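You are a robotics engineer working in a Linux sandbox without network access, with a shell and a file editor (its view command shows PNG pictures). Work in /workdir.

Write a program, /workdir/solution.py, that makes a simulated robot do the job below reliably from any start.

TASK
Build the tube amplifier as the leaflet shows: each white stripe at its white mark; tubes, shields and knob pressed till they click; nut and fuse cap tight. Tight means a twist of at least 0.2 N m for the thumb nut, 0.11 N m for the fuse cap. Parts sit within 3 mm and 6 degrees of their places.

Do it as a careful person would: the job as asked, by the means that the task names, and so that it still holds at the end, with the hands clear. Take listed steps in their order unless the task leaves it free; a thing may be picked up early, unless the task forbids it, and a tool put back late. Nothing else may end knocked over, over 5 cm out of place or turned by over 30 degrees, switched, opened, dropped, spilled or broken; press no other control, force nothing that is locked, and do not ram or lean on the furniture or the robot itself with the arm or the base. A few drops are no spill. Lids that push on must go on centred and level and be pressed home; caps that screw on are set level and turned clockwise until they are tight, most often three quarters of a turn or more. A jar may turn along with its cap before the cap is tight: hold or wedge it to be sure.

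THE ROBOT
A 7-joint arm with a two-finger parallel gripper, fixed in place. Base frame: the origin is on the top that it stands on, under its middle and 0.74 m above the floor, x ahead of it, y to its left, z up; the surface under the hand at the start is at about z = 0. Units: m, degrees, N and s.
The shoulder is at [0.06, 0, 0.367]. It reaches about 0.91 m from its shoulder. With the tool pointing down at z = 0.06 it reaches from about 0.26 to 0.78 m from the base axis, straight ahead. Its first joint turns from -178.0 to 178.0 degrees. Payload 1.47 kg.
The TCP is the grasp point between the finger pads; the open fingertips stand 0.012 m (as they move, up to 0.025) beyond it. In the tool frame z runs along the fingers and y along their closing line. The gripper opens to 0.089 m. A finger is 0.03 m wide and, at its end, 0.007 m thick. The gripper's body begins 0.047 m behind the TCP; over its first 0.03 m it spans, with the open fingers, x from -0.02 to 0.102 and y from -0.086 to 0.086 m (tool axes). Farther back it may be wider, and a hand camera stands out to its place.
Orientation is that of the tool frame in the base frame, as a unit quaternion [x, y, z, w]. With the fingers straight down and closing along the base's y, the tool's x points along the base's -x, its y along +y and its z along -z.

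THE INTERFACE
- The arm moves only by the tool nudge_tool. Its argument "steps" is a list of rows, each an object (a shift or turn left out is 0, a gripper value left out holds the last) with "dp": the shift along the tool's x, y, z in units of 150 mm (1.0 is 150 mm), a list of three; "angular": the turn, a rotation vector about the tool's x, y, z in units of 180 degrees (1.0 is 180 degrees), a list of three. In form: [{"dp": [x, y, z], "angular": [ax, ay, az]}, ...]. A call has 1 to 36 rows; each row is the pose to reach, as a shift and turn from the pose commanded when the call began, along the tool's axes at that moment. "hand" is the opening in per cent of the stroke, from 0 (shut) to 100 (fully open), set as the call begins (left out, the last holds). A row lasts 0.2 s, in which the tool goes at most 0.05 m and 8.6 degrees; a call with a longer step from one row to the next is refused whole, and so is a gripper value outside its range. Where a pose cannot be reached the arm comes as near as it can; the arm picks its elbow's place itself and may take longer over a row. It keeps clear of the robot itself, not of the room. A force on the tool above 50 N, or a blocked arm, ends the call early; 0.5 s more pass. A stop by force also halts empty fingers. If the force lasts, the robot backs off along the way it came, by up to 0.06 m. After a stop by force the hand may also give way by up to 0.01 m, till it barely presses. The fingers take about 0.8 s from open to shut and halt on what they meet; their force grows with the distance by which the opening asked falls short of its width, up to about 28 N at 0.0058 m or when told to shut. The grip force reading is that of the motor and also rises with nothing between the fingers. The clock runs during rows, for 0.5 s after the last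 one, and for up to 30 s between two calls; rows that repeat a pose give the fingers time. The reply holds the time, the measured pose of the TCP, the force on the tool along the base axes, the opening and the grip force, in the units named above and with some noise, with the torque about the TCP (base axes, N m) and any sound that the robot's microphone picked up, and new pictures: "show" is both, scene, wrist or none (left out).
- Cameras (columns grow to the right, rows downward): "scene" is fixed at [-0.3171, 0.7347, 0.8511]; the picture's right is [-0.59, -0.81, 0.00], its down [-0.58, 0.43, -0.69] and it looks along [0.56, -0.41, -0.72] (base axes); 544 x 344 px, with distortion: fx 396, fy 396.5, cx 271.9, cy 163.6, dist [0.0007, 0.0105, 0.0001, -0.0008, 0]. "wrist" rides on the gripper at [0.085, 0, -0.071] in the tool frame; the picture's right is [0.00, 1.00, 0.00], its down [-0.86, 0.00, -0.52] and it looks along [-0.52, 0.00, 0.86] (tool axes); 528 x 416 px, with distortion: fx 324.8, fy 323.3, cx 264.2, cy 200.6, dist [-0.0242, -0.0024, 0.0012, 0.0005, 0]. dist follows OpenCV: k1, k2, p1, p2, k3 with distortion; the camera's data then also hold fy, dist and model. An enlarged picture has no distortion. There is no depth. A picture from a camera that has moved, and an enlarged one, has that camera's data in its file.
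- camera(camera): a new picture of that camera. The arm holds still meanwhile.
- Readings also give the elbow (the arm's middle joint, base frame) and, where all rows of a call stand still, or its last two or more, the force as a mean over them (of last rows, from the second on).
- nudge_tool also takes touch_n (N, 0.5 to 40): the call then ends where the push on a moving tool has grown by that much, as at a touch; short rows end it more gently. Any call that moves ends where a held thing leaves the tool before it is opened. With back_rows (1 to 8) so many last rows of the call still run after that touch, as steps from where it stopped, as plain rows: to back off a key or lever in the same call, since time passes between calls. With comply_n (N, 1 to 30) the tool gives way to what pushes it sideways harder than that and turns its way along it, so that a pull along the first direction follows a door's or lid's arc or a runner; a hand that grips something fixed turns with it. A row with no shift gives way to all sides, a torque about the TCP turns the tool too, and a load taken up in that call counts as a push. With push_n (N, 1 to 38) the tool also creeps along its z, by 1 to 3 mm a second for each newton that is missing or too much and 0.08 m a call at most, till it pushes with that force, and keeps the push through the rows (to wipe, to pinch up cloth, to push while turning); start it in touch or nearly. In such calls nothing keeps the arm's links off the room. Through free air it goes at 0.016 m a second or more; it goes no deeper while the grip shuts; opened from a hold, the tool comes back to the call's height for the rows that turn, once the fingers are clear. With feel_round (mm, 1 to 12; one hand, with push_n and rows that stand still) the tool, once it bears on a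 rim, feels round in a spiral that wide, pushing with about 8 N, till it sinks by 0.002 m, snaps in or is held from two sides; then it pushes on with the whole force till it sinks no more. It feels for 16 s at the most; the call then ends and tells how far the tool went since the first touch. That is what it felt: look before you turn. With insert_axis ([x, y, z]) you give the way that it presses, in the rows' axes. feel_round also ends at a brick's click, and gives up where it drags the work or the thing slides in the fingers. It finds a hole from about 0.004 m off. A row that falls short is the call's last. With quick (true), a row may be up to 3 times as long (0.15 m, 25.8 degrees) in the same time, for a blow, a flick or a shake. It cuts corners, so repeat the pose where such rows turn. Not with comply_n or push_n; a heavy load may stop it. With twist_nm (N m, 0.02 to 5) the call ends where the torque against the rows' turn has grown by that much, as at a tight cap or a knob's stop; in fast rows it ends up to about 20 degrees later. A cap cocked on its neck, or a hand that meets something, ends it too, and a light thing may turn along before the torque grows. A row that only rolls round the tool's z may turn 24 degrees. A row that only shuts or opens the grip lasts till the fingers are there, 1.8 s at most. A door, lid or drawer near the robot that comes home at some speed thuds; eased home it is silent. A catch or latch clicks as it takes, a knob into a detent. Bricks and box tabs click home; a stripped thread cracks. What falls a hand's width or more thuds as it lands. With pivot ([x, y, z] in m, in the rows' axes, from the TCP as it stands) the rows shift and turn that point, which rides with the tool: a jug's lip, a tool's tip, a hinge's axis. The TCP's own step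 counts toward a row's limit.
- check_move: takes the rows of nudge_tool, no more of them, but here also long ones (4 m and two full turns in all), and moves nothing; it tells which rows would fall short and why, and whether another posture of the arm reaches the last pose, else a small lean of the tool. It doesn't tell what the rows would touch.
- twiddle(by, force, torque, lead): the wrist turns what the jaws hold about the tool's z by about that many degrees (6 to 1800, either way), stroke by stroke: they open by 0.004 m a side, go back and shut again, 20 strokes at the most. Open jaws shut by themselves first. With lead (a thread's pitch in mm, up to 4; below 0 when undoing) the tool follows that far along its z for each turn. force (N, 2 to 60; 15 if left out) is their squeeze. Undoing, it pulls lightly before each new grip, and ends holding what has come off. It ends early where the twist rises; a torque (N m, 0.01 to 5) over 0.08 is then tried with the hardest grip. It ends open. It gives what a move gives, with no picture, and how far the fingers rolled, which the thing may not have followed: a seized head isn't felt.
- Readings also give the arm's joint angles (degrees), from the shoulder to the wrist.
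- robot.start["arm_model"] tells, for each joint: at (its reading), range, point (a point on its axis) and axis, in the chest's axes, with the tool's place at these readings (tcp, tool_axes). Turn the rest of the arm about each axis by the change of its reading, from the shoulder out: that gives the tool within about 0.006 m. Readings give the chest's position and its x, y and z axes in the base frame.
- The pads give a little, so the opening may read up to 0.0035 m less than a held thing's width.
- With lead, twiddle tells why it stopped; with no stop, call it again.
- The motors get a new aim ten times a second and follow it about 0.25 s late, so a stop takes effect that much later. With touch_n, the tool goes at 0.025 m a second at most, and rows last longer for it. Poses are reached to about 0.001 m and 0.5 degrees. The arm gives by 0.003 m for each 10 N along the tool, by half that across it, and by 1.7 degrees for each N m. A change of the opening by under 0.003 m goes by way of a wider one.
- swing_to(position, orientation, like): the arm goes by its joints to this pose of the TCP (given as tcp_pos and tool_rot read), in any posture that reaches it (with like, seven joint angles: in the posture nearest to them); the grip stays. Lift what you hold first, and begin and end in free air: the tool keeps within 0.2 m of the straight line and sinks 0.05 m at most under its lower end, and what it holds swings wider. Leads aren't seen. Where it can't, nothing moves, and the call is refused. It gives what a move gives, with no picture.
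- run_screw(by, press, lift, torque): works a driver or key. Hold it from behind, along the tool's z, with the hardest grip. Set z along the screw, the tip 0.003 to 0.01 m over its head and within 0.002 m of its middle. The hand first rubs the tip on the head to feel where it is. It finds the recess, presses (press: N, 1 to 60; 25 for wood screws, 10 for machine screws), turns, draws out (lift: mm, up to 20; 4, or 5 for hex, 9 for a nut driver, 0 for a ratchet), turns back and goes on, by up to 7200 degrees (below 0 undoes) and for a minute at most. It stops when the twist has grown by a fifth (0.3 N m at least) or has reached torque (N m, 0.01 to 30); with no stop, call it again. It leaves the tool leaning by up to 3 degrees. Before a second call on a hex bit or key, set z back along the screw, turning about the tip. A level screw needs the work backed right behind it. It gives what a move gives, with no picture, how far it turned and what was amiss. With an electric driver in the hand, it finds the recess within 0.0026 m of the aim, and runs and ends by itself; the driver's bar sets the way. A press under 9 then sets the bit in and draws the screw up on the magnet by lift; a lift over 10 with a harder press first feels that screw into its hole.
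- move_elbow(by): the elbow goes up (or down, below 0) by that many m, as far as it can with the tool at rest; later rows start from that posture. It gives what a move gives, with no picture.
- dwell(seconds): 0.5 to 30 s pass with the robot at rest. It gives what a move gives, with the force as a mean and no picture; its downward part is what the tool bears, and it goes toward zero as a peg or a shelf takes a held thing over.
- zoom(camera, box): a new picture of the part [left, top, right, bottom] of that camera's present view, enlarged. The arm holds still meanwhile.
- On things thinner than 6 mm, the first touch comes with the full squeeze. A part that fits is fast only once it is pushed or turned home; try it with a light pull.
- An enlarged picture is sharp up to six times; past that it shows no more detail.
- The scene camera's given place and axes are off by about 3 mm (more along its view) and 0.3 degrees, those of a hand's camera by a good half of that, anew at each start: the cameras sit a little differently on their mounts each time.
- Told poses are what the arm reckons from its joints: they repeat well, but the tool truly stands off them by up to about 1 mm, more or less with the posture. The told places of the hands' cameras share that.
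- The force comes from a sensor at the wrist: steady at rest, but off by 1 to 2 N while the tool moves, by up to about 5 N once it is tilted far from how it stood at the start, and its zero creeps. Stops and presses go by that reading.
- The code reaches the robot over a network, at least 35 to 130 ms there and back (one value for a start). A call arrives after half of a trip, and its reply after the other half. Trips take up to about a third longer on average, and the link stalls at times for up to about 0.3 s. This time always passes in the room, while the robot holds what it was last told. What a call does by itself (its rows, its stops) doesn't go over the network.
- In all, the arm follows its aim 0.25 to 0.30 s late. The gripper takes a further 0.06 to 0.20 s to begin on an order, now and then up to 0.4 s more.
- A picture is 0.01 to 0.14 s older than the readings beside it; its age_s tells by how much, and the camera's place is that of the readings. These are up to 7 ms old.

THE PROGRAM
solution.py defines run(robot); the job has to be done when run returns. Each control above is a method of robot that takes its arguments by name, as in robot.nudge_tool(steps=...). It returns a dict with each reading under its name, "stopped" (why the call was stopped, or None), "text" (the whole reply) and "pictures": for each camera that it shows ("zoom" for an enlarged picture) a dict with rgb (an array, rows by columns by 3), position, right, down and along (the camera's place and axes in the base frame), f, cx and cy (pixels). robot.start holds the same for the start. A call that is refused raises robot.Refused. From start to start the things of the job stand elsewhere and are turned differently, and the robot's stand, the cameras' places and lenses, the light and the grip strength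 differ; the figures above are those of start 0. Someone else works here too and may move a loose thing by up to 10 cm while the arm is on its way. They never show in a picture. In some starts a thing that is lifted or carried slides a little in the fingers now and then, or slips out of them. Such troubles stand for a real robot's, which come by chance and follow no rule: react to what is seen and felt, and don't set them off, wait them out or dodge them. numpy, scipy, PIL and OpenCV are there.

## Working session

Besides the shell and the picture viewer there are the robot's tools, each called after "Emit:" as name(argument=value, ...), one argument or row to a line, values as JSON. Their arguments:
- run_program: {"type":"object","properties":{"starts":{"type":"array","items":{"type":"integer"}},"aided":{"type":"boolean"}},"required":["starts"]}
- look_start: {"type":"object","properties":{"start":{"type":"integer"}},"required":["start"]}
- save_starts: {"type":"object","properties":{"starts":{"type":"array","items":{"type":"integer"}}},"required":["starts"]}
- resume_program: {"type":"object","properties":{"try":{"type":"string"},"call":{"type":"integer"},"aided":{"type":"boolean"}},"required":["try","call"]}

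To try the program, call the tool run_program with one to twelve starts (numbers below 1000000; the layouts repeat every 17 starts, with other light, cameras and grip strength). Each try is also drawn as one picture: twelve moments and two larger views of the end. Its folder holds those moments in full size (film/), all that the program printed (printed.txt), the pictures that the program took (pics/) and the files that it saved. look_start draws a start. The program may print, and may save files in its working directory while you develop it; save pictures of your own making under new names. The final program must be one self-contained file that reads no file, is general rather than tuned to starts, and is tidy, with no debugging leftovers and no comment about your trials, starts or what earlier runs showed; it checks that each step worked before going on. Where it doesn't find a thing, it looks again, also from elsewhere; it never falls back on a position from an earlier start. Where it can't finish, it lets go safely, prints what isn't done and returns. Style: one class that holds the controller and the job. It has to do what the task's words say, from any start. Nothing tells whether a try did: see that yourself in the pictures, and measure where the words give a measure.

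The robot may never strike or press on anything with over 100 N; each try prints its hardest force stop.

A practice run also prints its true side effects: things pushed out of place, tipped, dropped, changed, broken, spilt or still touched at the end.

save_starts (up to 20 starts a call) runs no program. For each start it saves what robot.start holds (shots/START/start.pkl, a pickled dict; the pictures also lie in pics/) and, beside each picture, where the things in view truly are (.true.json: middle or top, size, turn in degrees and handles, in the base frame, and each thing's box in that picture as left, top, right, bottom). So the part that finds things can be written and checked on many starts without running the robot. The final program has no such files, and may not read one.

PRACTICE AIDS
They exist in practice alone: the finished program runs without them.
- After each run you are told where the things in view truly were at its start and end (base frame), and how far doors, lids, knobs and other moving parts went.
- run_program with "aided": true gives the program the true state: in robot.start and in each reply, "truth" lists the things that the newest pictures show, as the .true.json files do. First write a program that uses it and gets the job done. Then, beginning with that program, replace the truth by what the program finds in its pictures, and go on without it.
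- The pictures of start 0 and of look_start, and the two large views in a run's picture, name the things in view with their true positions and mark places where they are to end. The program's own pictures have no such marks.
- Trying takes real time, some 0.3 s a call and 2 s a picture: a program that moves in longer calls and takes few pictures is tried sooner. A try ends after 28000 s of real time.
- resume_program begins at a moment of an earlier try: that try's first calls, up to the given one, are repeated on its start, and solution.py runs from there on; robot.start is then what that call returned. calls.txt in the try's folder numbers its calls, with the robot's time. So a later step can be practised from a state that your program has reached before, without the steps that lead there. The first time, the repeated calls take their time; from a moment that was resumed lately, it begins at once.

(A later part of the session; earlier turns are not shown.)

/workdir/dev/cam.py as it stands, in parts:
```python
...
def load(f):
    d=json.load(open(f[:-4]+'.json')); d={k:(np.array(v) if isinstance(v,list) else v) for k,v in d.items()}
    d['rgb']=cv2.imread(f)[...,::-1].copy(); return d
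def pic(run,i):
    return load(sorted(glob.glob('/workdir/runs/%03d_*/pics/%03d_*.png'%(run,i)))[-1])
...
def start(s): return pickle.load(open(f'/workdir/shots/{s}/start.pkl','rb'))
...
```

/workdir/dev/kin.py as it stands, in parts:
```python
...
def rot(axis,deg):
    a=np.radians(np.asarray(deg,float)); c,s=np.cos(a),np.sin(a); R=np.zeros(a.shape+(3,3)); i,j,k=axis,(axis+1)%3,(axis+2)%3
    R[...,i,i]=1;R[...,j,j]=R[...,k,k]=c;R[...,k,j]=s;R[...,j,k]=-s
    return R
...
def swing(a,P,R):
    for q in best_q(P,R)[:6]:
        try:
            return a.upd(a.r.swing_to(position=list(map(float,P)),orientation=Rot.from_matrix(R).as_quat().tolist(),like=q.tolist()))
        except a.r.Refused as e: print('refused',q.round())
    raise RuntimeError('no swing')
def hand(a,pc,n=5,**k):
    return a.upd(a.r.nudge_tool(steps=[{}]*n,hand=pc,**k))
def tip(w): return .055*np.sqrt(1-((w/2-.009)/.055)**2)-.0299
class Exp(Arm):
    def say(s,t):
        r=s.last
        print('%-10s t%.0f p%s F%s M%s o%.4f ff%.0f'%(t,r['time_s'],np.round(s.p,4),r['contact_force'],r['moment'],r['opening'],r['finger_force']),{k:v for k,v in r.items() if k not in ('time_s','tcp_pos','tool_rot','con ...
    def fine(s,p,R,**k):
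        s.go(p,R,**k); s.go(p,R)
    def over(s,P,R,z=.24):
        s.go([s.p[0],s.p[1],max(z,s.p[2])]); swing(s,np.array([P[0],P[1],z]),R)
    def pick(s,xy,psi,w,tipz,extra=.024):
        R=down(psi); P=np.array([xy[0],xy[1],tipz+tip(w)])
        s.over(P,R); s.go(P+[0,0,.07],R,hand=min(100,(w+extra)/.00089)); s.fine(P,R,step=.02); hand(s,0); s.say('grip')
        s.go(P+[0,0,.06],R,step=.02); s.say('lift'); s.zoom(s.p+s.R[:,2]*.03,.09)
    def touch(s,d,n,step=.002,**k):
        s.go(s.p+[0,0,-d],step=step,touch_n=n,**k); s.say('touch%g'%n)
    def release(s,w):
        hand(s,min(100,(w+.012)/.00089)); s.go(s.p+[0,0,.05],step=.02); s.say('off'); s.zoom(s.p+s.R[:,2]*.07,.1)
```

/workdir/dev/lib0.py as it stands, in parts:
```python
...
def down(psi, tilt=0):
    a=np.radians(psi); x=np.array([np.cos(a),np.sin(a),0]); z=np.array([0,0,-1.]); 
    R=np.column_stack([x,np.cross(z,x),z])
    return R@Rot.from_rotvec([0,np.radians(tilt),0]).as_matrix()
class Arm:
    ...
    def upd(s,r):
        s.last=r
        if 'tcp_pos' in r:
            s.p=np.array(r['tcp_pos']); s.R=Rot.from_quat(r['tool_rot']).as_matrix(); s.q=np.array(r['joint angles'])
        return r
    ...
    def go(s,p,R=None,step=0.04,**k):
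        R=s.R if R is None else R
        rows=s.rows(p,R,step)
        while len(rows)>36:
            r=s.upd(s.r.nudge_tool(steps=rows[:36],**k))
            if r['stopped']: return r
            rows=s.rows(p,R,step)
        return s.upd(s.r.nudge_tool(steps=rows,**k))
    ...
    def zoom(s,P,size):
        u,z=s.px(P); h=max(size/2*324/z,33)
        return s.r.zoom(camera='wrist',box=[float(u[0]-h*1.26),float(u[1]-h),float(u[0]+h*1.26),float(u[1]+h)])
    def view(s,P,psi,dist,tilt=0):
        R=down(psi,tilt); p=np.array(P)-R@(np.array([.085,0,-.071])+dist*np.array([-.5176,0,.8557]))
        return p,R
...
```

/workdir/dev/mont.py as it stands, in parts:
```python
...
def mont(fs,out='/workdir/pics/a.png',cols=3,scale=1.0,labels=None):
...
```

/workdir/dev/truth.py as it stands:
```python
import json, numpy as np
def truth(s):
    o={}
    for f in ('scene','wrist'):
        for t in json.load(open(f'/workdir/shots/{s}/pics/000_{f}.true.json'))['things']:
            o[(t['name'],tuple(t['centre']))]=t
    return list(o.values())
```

```bash
cd /workdir; cat runs/010*/printed.txt | cut -c1-420 | head -16; G=0.6 python3 dev/mont.py 010 1-200 5 0.6
```

```text
grip       t9 p[ 0.3336 -0.3849  0.054 ] F[0.0, 0.3, 0.9] M[0.12, 0.07, -0.02] o0.0700 ff28 {}
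lift       t10 p[ 0.334  -0.3848  0.1126] F[-0.1, -0.1, -1.4] M[0.01, -0.05, -0.01] o0.0700 ff28 {}
touch4     t20 p[ 0.3254 -0.1302  0.1551] F[0.5, 0.3, -0.8] M[0.07, -0.08, 0.03] o0.0700 ff28 {'stopped in row 14': "the force on the tool changed by as much as was asked; the commanded pose now lies on the row's line, as far along as the tool got"}
touch4     t21 p[ 0.3263 -0.1302  0.1551] F[0.4, 0.1, -0.7] M[0.06, -0.08, 0.03] o0.0700 ff28 {'stopped in row 2': "the force on the tool changed by as much as was asked; the commanded pose now lies on the row's line, as far along as the tool got"}
off        t24 p[ 0.3246 -0.1298  0.2052] F[-0.1, -0.1, -0.2] M[0.01, -0.04, -0.02] o0.0824 ff0 {}
refused [-60. -48.   2. 170.   1.  58.   0.]
refused [-54. -48.  -5. 170.  -5.  58.   5.]
refused [-67. -49.   9. 170.   8.  59.  -5.]
grip       t34 p[ 0.1754 -0.1917  0.028 ] F[0.1, -0.1, 0.0] M[0.02, 0.01, 0.0] o0.0272 ff28 {}
lift       t35 p[ 0.1764 -0.1918  0.0885] F[0.1, -0.3, -0.4] M[0.04, 0.0, 0.0] o0.0272 ff28 {}
touch4     t42 p[ 0.3258 -0.131   0.1465] F[0.5, 0.6, 0.2] M[0.04, -0.03, 0.01] o0.0272 ff28 {'stopped in row 8': "the force on the tool changed by as much as was asked; the commanded pose now lies on the row's line, as far along as the tool got"}
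twiddle    t94 p[ 0.3258 -0.1295  0.1453] F[0.0, 0.1, 0.5] M[-0.03, -0.02, -0.01] o0.0412 ff0 {'fingers rolled': 720.0, 'strokes': 6}
twiddle    t146 p[ 0.3253 -0.1295  0.1432] F[-0.2, 0.0, 0.8] M[0.0, -0.05, -0.01] o0.0412 ff0 {'fingers rolled': 720.0, 'strokes': 6}
twiddle    t198 p[ 0.3259 -0.1299  0.1418] F[-0.2, 0.1, 0.7] M[-0.01, -0.06, 0.01] o0.0412 ff0 {'fingers rolled': 720.0, 'strokes': 6}
off        t202 p[ 0.3256 -0.1296  0.1927] F[0.3, 0.2, 0.9] M[-0.03, 0.03, -0.01] o0.0392 ff0 {}
grip       t212 p[ 0.1424 -0.273   0.0464] F[-0.1, -0.2, 0.7] M[0.03, -0.02, -0.01] o0.0060 ff27 {}
```

View /workdir/pics/a.png

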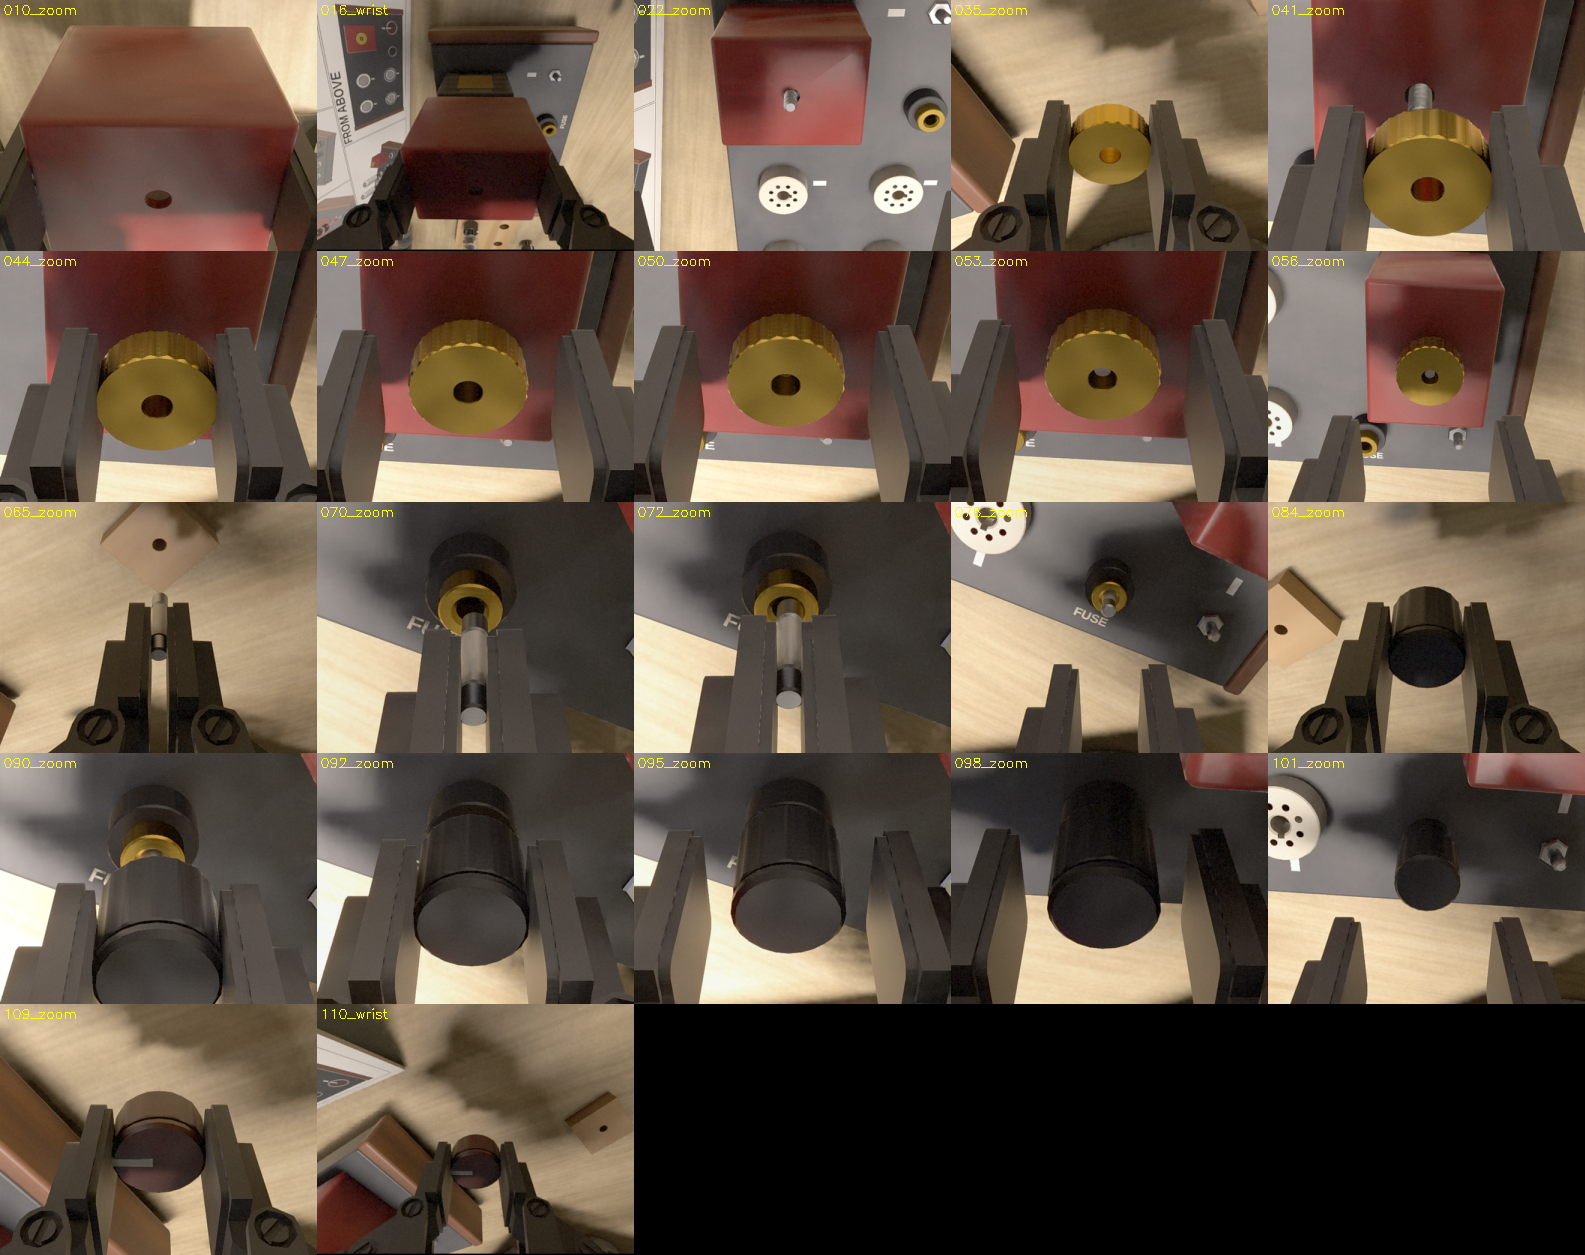

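```bash
cd /workdir
cat > dev/e5.py <<'EOF'
def run(robot):
    np.set_printoptions(precision=3,suppress=True,linewidth=150)
    a=Exp(robot)
    ch=[t for t in robot.start['truth'] if 'chassis' in t['name']][0]
    Rc=rot(2,ch['yaw']); C=np.array(ch['centre'])*[1,1,0]
    a.go([a.p[0],a.p[1],0.38])
    for P in ([-.3,0,0],[0,0,0],[.26,-.02,0]):
        P=C+Rc@P; b=np.degrees(np.arctan2(P[1],P[0]-.06)); r=np.hypot(P[0]-.06,P[1])
        R=down(b+90 if P@Rc[:,0]>C@Rc[:,0]+.1 else b,0)
        R=down(b,25)
        p=P-R@(np.array([.085,0,-.071])+.48*np.array([-.5176,0,.8557]))
        p[:2]+=(np.array([np.cos(np.radians(b)),np.sin(np.radians(b))]))*-.05
        try: swing(a,p,R)
        except Exception as e: print(e); continue
        print(a.p,a.q); a.pic()
        for box in ([0,0,264,208],[264,0,527,208]): robot.zoom(camera='wrist',box=box)
EOF
cat dev/lib0.py dev/kin.py dev/e5.py > solution.py
```

```text
(no output)
```

Emit:
run_program(
  starts=[1,8,13,15],
  aided=true,
)

```text
start 1: the program ran to its end; ended at 7 s after 15 calls; force stops 0; side effects: none; picture: runs/011_start1/film.png
truly, at the start (base frame, m): amplifier chassis middle [0.328, -0.016, 0.06], turned -139.0 degrees; transformer cover middle [0.222, -0.297, 0.029], turned 141.0 degrees; tall vacuum tube middle [0.526, 0.283, 0.017], turned 43.0 degrees; tall vacuum tube middle [0.446, 0.224, 0.017], turned 52.0 degrees; short vacuum tube middle [0.546, 0.078, 0.042], turned -108.0 degrees; short vacuum tube middle [0.587, 0.318, 0.037], turned -155.0 degrees; tube shield middle [0.471, 0.368, 0.039], turned -60.0 degrees; tube shield middle [0.736, 0.082, 0.039], turned 108.0 degrees; fuse cap middle [0.134, -0.279, 0.013], turned 180.0 degrees; amplifier knob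 middle [0.193, -0.234, 0.009], turned -129.0 degrees; leaflet middle [0.565, -0.124, 0.133], turned -131.0 degrees; tube holder middle [0.544, 0.127, 0.009], turned -133.0 degrees; fuse block middle [0.172, -0.142, 0.007], turned -161.0 degrees
truly, at the end (base frame, m): amplifier chassis middle [0.328, -0.016, 0.06], turned -139.0 degrees; transformer cover middle [0.222, -0.297, 0.029], turned 141.0 degrees; fuse middle [0.172, -0.142, 0.016], turned -161.0 degrees; tall vacuum tube middle [0.526, 0.283, 0.017], turned 43.0 degrees; tall vacuum tube middle [0.446, 0.224, 0.017], turned 52.0 degrees; short vacuum tube middle [0.546, 0.078, 0.042], turned -108.0 degrees; short vacuum tube middle [0.587, 0.318, 0.037], turned -155.0 degrees; tube shield middle [0.471, 0.368, 0.039], turned -60.0 degrees; tube shield middle [0.736, 0.082, 0.039], turned 108.0 degrees; thumb nut middle [0.002, -0.235, 0.007], turned -63.0 degrees; fuse cap middle [0.134, -0.279, 0.013], turned 180.0 degrees; amplifier knob middle [0.193, -0.234, 0.009], turned -129.0 degrees; fuse block middle [0.172, -0.142, 0.007], turned -161.0 degrees; leaflet middle [0.565, -0.124, 0.133], turned -131.0 degrees
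[0.511 0.166 0.377] [ 19.  -15.9   1.2 134.2   0.1  36.9   0.1]
[ 0.283 -0.013  0.377] [ -3.3 -82.7  -0.1 166.9  -0.1  70.5   0.1]
refused [ 120. -105.   -1.  152.   10.  157. -160.]
refused [  98. -105.    1.  152.  -10.  157.  160.]
refused [  95. -105.    2.  152.  -12.  157.  155.]
refused [ 123. -105.   -2.  152.   12.  157. -155.]
refused [ 126. -106.   -2.  153.   14.  156. -150.]
refused [  92. -106.    2.  153.  -14.  156.  150.]
no swing

start 8: the program ran to its end; ended at 10 s after 14 calls; force stops 0; side effects: none; picture: runs/011_start8/film.png
truly, at the start (base frame, m): amplifier chassis middle [0.284, -0.035, 0.06], turned -130.0 degrees; transformer cover middle [0.24, -0.452, 0.029], turned -60.0 degrees; tall vacuum tube middle [0.6, 0.258, 0.017], turned -81.0 degrees; tall vacuum tube middle [0.4, 0.127, 0.017], turned 29.0 degrees; short vacuum tube middle [0.593, 0.013, 0.037], turned -10.0 degrees; short vacuum tube middle [0.461, 0.235, 0.015], turned 65.0 degrees; tube shield middle [0.489, -0.042, 0.039], turned 151.0 degrees; tube shield middle [0.707, 0.011, 0.039], turned 115.0 degrees; thumb nut middle [0.194, -0.223, 0.007], turned 138.0 degrees; fuse cap middle [0.335, -0.172, 0.013], turned -76.0 degrees; amplifier knob middle [0.225, -0.318, 0.009], turned -61.0 degrees; tube holder middle [0.544, 0.127, 0.009], turned -133.0 degrees
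truly, at the end (base frame, m): amplifier chassis middle [0.284, -0.035, 0.06], turned -130.0 degrees; transformer cover middle [0.24, -0.452, 0.029], turned -60.0 degrees; tall vacuum tube middle [0.6, 0.258, 0.017], turned -81.0 degrees; tall vacuum tube middle [0.4, 0.127, 0.017], turned 29.0 degrees; short vacuum tube middle [0.593, 0.013, 0.037], turned -10.0 degrees; short vacuum tube middle [0.461, 0.235, 0.015], turned 65.0 degrees; tube shield middle [0.489, -0.042, 0.039], turned 151.0 degrees; tube shield middle [0.707, 0.011, 0.039], turned 115.0 degrees; thumb nut middle [0.194, -0.223, 0.007], turned 138.0 degrees; fuse cap middle [0.335, -0.172, 0.013], turned -76.0 degrees; amplifier knob middle [0.225, -0.318, 0.009], turned -61.0 degrees
[0.436 0.175 0.377] [ 25.1 -29.9  -0.1 145.6   0.   39.2   0. ]
[0.282 0.019 0.406] [ 23.8 -80.4  -7.1 161.  -16.4  75.6  19.6]
refused [ 109. -110.   -1.  149.   12.  166. -160.]
[0.282 0.018 0.407] [ 19.8 -80.3  -5.7 161.  -13.3  74.8  16.4]

start 13: the program ran to its end; ended at 9 s after 14 calls; force stops 0; side effects: none; picture: runs/011_start13/film.png
truly, at the start (base frame, m): amplifier chassis middle [0.272, -0.058, 0.06], turned -126.0 degrees; transformer cover middle [0.15, -0.367, 0.029], turned 97.0 degrees; tall vacuum tube middle [0.616, 0.166, 0.017], turned 134.0 degrees; tall vacuum tube middle [0.524, -0.105, 0.017], turned -42.0 degrees; short vacuum tube middle [0.645, 0.093, 0.015], turned 57.0 degrees; short vacuum tube middle [0.412, 0.154, 0.037], turned 123.0 degrees; tube shield middle [0.594, 0.26, 0.039], turned -50.0 degrees; tube shield middle [0.639, -0.023, 0.039], turned 116.0 degrees; thumb nut middle [0.091, -0.447, 0.007], turned 147.0 degrees; fuse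 cap middle [0.328, -0.201, 0.013], turned -104.0 degrees; leaflet middle [0.522, -0.268, 0.133], turned -135.0 degrees; fuse block middle [0.096, -0.282, 0.007], turned -161.0 degrees
truly, at the end (base frame, m): amplifier chassis middle [0.272, -0.058, 0.06], turned -126.0 degrees; transformer cover middle [0.15, -0.367, 0.029], turned 97.0 degrees; fuse middle [0.096, -0.282, 0.016], turned -161.0 degrees; tall vacuum tube middle [0.616, 0.166, 0.017], turned 134.0 degrees; tall vacuum tube middle [0.524, -0.105, 0.017], turned -42.0 degrees; short vacuum tube middle [0.645, 0.093, 0.015], turned 57.0 degrees; short vacuum tube middle [0.412, 0.154, 0.037], turned 123.0 degrees; tube shield middle [0.594, 0.26, 0.039], turned -50.0 degrees; tube shield middle [0.639, -0.023, 0.039], turned 116.0 degrees; thumb nut middle [0.091, -0.447, 0.007], turned 147.0 degrees; fuse cap middle [0.328, -0.201, 0.013], turned -104.0 degrees; amplifier knob middle [-0.016, -0.299, 0.009], turned -84.0 degrees; fuse block middle [0.096, -0.282, 0.007], turned -161.0 degrees
[0.407 0.165 0.377] [ 25.  -37.    0.5 150.2   0.4  41.7  -0.4]
[ 0.228 -0.046  0.377] [  2.2 -97.8  -5.8 167.5 -12.9  86.   15.1]
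refused [ 106. -113.   -1.  145.   14.  173. -160.]
[ 0.095 -0.212  0.377] [-26.2 -95.8 -21.1 163.3 -40.8  93.7  44. ]

start 15: the program ran to its end; ended at 9 s after 13 calls; force stops 0; side effects: none; picture: runs/011_start15/film.png
truly, at the start (base frame, m): amplifier chassis middle [0.292, 0.134, 0.06], turned -23.0 degrees; fuse middle [0.482, -0.005, 0.016], turned -30.0 degrees; tall vacuum tube middle [0.105, 0.525, 0.017], turned 136.0 degrees; tall vacuum tube middle [0.092, 0.278, 0.017], turned -7.0 degrees; short vacuum tube middle [0.126, 0.374, 0.037], turned 35.0 degrees; short vacuum tube middle [0.13, 0.463, 0.037], turned 101.0 degrees; tube shield middle [-0.057, 0.411, 0.039], turned -62.0 degrees; tube shield middle [-0.006, 0.47, 0.039], turned 142.0 degrees; thumb nut middle [0.544, -0.051, 0.007], turned -43.0 degrees; fuse cap middle [0.52, 0.049, 0.013], turned 8.0 degrees; leaflet middle [0.474, 0.312, 0.133], turned -46.0 degrees; fuse block middle [0.482, -0.005, 0.007], turned -30.0 degrees
truly, at the end (base frame, m): amplifier chassis middle [0.292, 0.134, 0.06], turned -23.0 degrees; transformer cover middle [0.342, -0.189, 0.029], turned -23.0 degrees; fuse middle [0.482, -0.005, 0.016], turned -30.0 degrees; tall vacuum tube middle [0.105, 0.525, 0.017], turned 136.0 degrees; tall vacuum tube middle [0.092, 0.278, 0.017], turned -7.0 degrees; short vacuum tube middle [0.126, 0.374, 0.037], turned 35.0 degrees; short vacuum tube middle [0.13, 0.463, 0.037], turned 101.0 degrees; tube shield middle [-0.057, 0.411, 0.039], turned -62.0 degrees; tube shield middle [-0.006, 0.47, 0.039], turned 142.0 degrees; thumb nut middle [0.544, -0.051, 0.007], turned -43.0 degrees; fuse cap middle [0.52, 0.049, 0.013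], turned 8.0 degrees; amplifier knob middle [0.483, -0.24, 0.009], turned 171.0 degrees; fuse block middle [0.482, -0.005, 0.007], turned -30.0 degrees; leaflet middle [0.474, 0.312, 0.133], turned -46.0 degrees
[0.024 0.207 0.376] [ 43.4 -97.2  20.3 163.3  41.   95.9 -45.6]
[0.253 0.111 0.377] [ 30.1 -82.5  -0.1 166.8  -0.1  70.8   0.4]
[0.478 0.013 0.378] [  2.1 -29.1  -0.5 144.9   0.1  39.3  -0.4]
```

```bash
cd /workdir; ls -la --time-style=full-iso runs/011*/calls.txt; python3 -c "
import sys,glob; sys.path.insert(0,'dev')
import mont; mont.GAM=.7
mont.mont([f for r in sorted(glob.glob('runs/011*')) for f in sorted(glob.glob(r+'/pics/*wrist.png'))[1:]],cols=4,scale=.75)"
```

```text
-rw-r--r-- 1 agent agent 135 1970-01-01 00:00:00.000000000 +0000 runs/011_start1/calls.txt
-rw-r--r-- 1 agent agent 197 1970-01-01 00:00:00.000000000 +0000 runs/011_start13/calls.txt
-rw-r--r-- 1 agent agent 197 1970-01-01 00:00:00.000000000 +0000 runs/011_start15/calls.txt
-rw-r--r-- 1 agent agent 201 1970-01-01 00:00:00.000000000 +0000 runs/011_start8/calls.txt
```

View /workdir/pics/a.png

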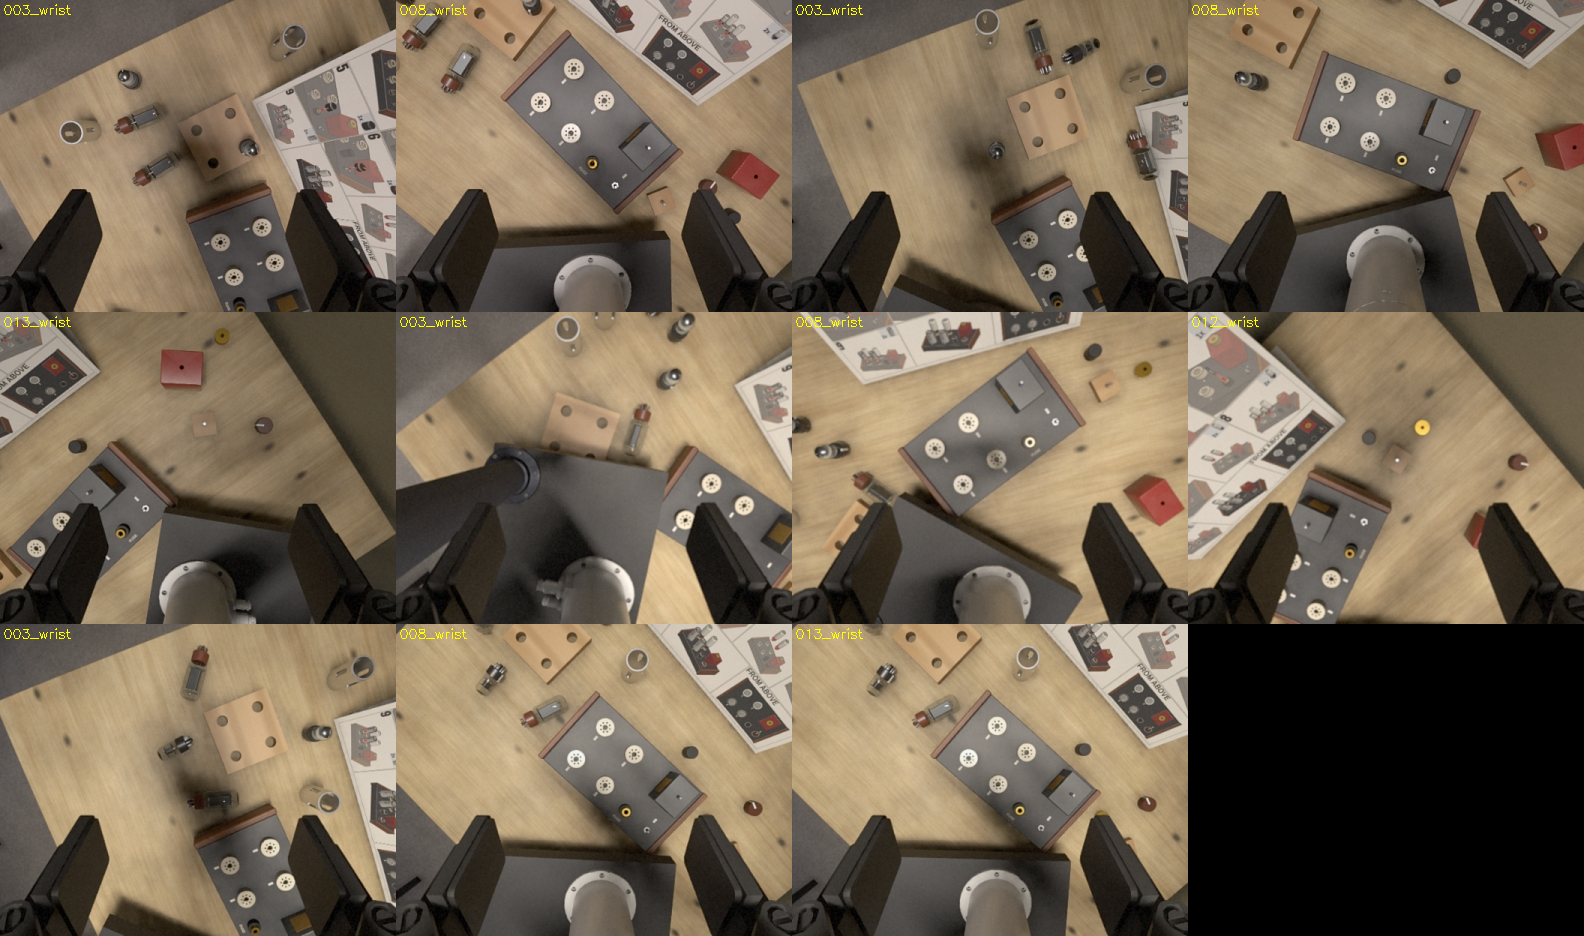

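Emit:
save_starts(
  starts=[29,46,63],
)

```text
shots/29: start.pkl, pics/000_scene.true.json, pics/000_wrist.true.json
shots/46: start.pkl, pics/000_scene.true.json, pics/000_wrist.true.json
shots/63: start.pkl, pics/000_scene.true.json, pics/000_wrist.true.json
```

```bash
cd /workdir; python3 -c "
import sys; sys.path.insert(0,'dev')
from cam import *
for s in (12,29,46,63):
    d=start(s); print(d['tcp_pos'],{k:(v['f'],v['cx'],v['cy'],v['position'],v['dist'],v['rgb'].shape) for k,v in d['pictures'].items()})
    print([t['centre'] for t in json.load(open(f'shots/{s}/pics/000_scene.true.json'))['things']][:5])
"
```

```text
[0.4123, -0.3098, 0.3422] {'scene': (480.5, 271.9, 163.6, array([0.5468, 0.8571, 1.131 ]), array([ 0.0007,  0.0105,  0.0001, -0.0008,  0.    ]), (344, 544, 3)), 'wrist': (324.8, 264.2, 200.6, array([ 0.3263, -0.3115,  0.4125]), array([-0.0242, -0.0024,  0.0012,  0.0005,  0.    ]), (416, 528, 3))}
[[0.344, -0.042, 0.06], [0.334, -0.385, 0.029], [0.669, 0.077, 0.017], [0.31, 0.202, 0.017], [0.511, 0.113, 0.042]]
[0.4629, 0.0072, 0.2905] {'scene': (480.5, 271.9, 163.6, array([0.558 , 0.838 , 1.1458]), array([ 0.0007,  0.0105,  0.0001, -0.0008,  0.    ]), (344, 544, 3)), 'wrist': (324.8, 264.2, 200.6, array([0.3772, 0.0053, 0.3609]), array([-0.0242, -0.0024,  0.0012,  0.0005,  0.    ]), (416, 528, 3))}
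[[0.344, -0.042, 0.06], [0.334, -0.385, 0.029], [0.669, 0.077, 0.017], [0.31, 0.202, 0.017], [0.511, 0.113, 0.042]]
[0.4728, -0.1805, 0.3107] {'scene': (480.5, 271.9, 163.6, array([0.5219, 1.0124, 0.9698]), array([ 0.0007,  0.0105,  0.0001, -0.0008,  0.    ]), (344, 544, 3)), 'wrist': (324.8, 264.2, 200.6, array([ 0.3867, -0.1793,  0.3811]), array([-0.0242, -0.0024,  0.0012,  0.0005,  0.    ]), (416, 528, 3))}
[[0.344, -0.042, 0.06], [0.334, -0.385, 0.029], [0.669, 0.077, 0.017], [0.31, 0.202, 0.017], [0.511, 0.113, 0.042]]
[0.4525, 0.2067, 0.3337] {'scene': (480.5, 271.9, 163.6, array([0.4129, 0.9929, 1.0156]), array([ 0.0007,  0.0105,  0.0001, -0.0008,  0.    ]), (344, 544, 3)), 'wrist': (324.8, 264.2, 200.6, array([0.3688, 0.2076, 0.4044]), array([-0.0242, -0.0024,  0.0012,  0.0005,  0.    ]), (416, 528, 3))}
[[0.344, -0.042, 0.06], [0.334, -0.385, 0.029], [0.669, 0.077, 0.017], [0.31, 0.202, 0.017], [0.511, 0.113, 0.042]]
```

```bash
cd /workdir; python3 - <<'EOF'
s=open('dev/kin.py').read()
s=s.replace("{k:v for k,v in r.items() if k not in ('time_s','tcp_pos','tool_rot','contact_force','moment','opening','finger_force','joint angles','elbow','chest position','chest axes','text','pictures','stopped','truth','stops so far','mean force') and 'joints allow' not in k})",
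"[l[:110] for l in r['text'].split('\\n') if not l.startswith(('time_s','tcp_pos','tool_rot','contact_force','moment','opening','finger_force','joint','elbow','chest','stops so'))])")
open('dev/kin.py','w').write(s)
EOF
cat > dev/e4.py <<'EOF'
def run(robot):
    np.set_printoptions(precision=4,suppress=True,linewidth=150)
    a=Exp(robot); yaw=-125.2
    E=int(np.argmin(np.abs(np.array([-.31,.007,-.18,.207])-a.p[1])))
    def c(x,y,z): return np.array([.344,-.042,0])+rot(2,yaw)@[x,y,z]
    a.go([a.p[0],a.p[1],.35]); a.go([.33,-.05,.35])
    def steps(n,d,lim=30):
        for i in range(n):
            a.upd(robot.nudge_tool(steps=[{'dp':(a.R.T@[0,0,-d]/.15).tolist()}])); a.say('step')
            if a.last['contact_force'][2]>lim: break
    if E==0:
        a.pick([.334,-.385],-140,.07,.035)
        R=down(yaw); P=c(.0837,.036,.05+.035+tip(.07))
        a.over(P,R); a.fine(P+[0,0,.06],R); a.touch(.07,4)
        a.upd(robot.nudge_tool(steps=[{}]*3,push_n=6,feel_round=3)); a.say('feel'); a.touch(.06,6,step=.005); a.release(.07)
        a.pick([.176,-.192],-60,.027,.003)
        R=down(-10+130); P=c(.0837,.036,.119+.003+tip(.027))
        a.over(P,down(-10)); a.go(P+[0,0,.1],down(-10+70));  a.fine(P+[0,0,.01],R); a.touch(.025,4)
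        for i in range(8):
            a.upd(robot.nudge_tool(steps=[{'angular':[0,0,24*(k+1)/180]} for k in range(10)],push_n=4,twist_nm=.12)); a.say('turn')
            stop=a.last['stopped']
            if stop:
                a.upd(robot.nudge_tool(steps=[{'angular':[0,0,3*(k+1)/180]} for k in range(10)],twist_nm=.2)); a.say('turn2')
                break
            hand(a,42,n=2); a.say('open')
            a.upd(robot.nudge_tool(steps=[{'angular':[0,0,-24*(k+1)/180]} for k in range(10)])); hand(a,0,n=2); a.say('shut')
        a.release(.027)
    if E==1:
        a.pick([.253,-.237],-67+90-90,.031,.005)
        R=down(yaw); P=c(.106,-.0455,.064+.005+tip(.031))
        a.over(P,R); a.fine(P+[0,0,.004],R); a.zoom(c(.106,-.0455,.07),.07); a.touch(.02,3); steps(14,.001); a.release(.031)
    if E==2:
        a.pick([.511,.113],-108+180,.030,.045)
        R=down(yaw+180); P=c(-.0868,-.036,.063+.04+tip(.03))
        a.over(P,R); a.fine(P+[0,0,.004],R); a.zoom(c(-.0868,-.036,.08),.09); a.touch(.02,3); steps(16,.0012); a.release(.03)
        a.pick([.501,.332],30,.039,.055)
        R=down(yaw+180); P=c(-.0868,-.036,.123+.055+tip(.039))
        a.over(P,R); a.fine(P+[0,0,.004],R); a.zoom(c(-.0868,-.036,.12),.12); a.touch(.08,3,step=.004); steps(16,.0012); a.release(.039)
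    if E==3:
        u=np.array([np.cos(np.radians(-92)),np.sin(np.radians(-92)),0])
        G=np.array([.31,.202,.018])+u*.015
        R=down(88,-45); P=G+[0,0,.003]-R[:,2]*.008
        a.over(P,R); a.go(P-R[:,2]*.06,R,hand=70); a.fine(P,R,step=.02); hand(a,0); a.say('grip')
        a.go(P+[0,0,.12],R); a.zoom(a.p,.13)
        R2=down(88,45); P2=np.array([.33,.25,.0655])-R2[:,2]*.008
        a.go(P2+[0,0,.1],R2); a.fine(P2+[0,0,.012],R2); a.zoom(a.p,.13); a.touch(.025,2); hand(a,70); a.go(a.p-R2[:,2]*.06,step=.02); a.zoom([.33,.25,.05],.13)
        robot.zoom(camera='scene',box=[250,170,400,265])
        a.go(a.p+[0,0,.1]); p,R=a.view([.33,.25,.03],88,.25,20); a.go(p,R); a.zoom([.33,.25,.04],.1)
EOF
cat dev/lib0.py dev/kin.py dev/e4.py > solution.py
```

```text
(no output)
```

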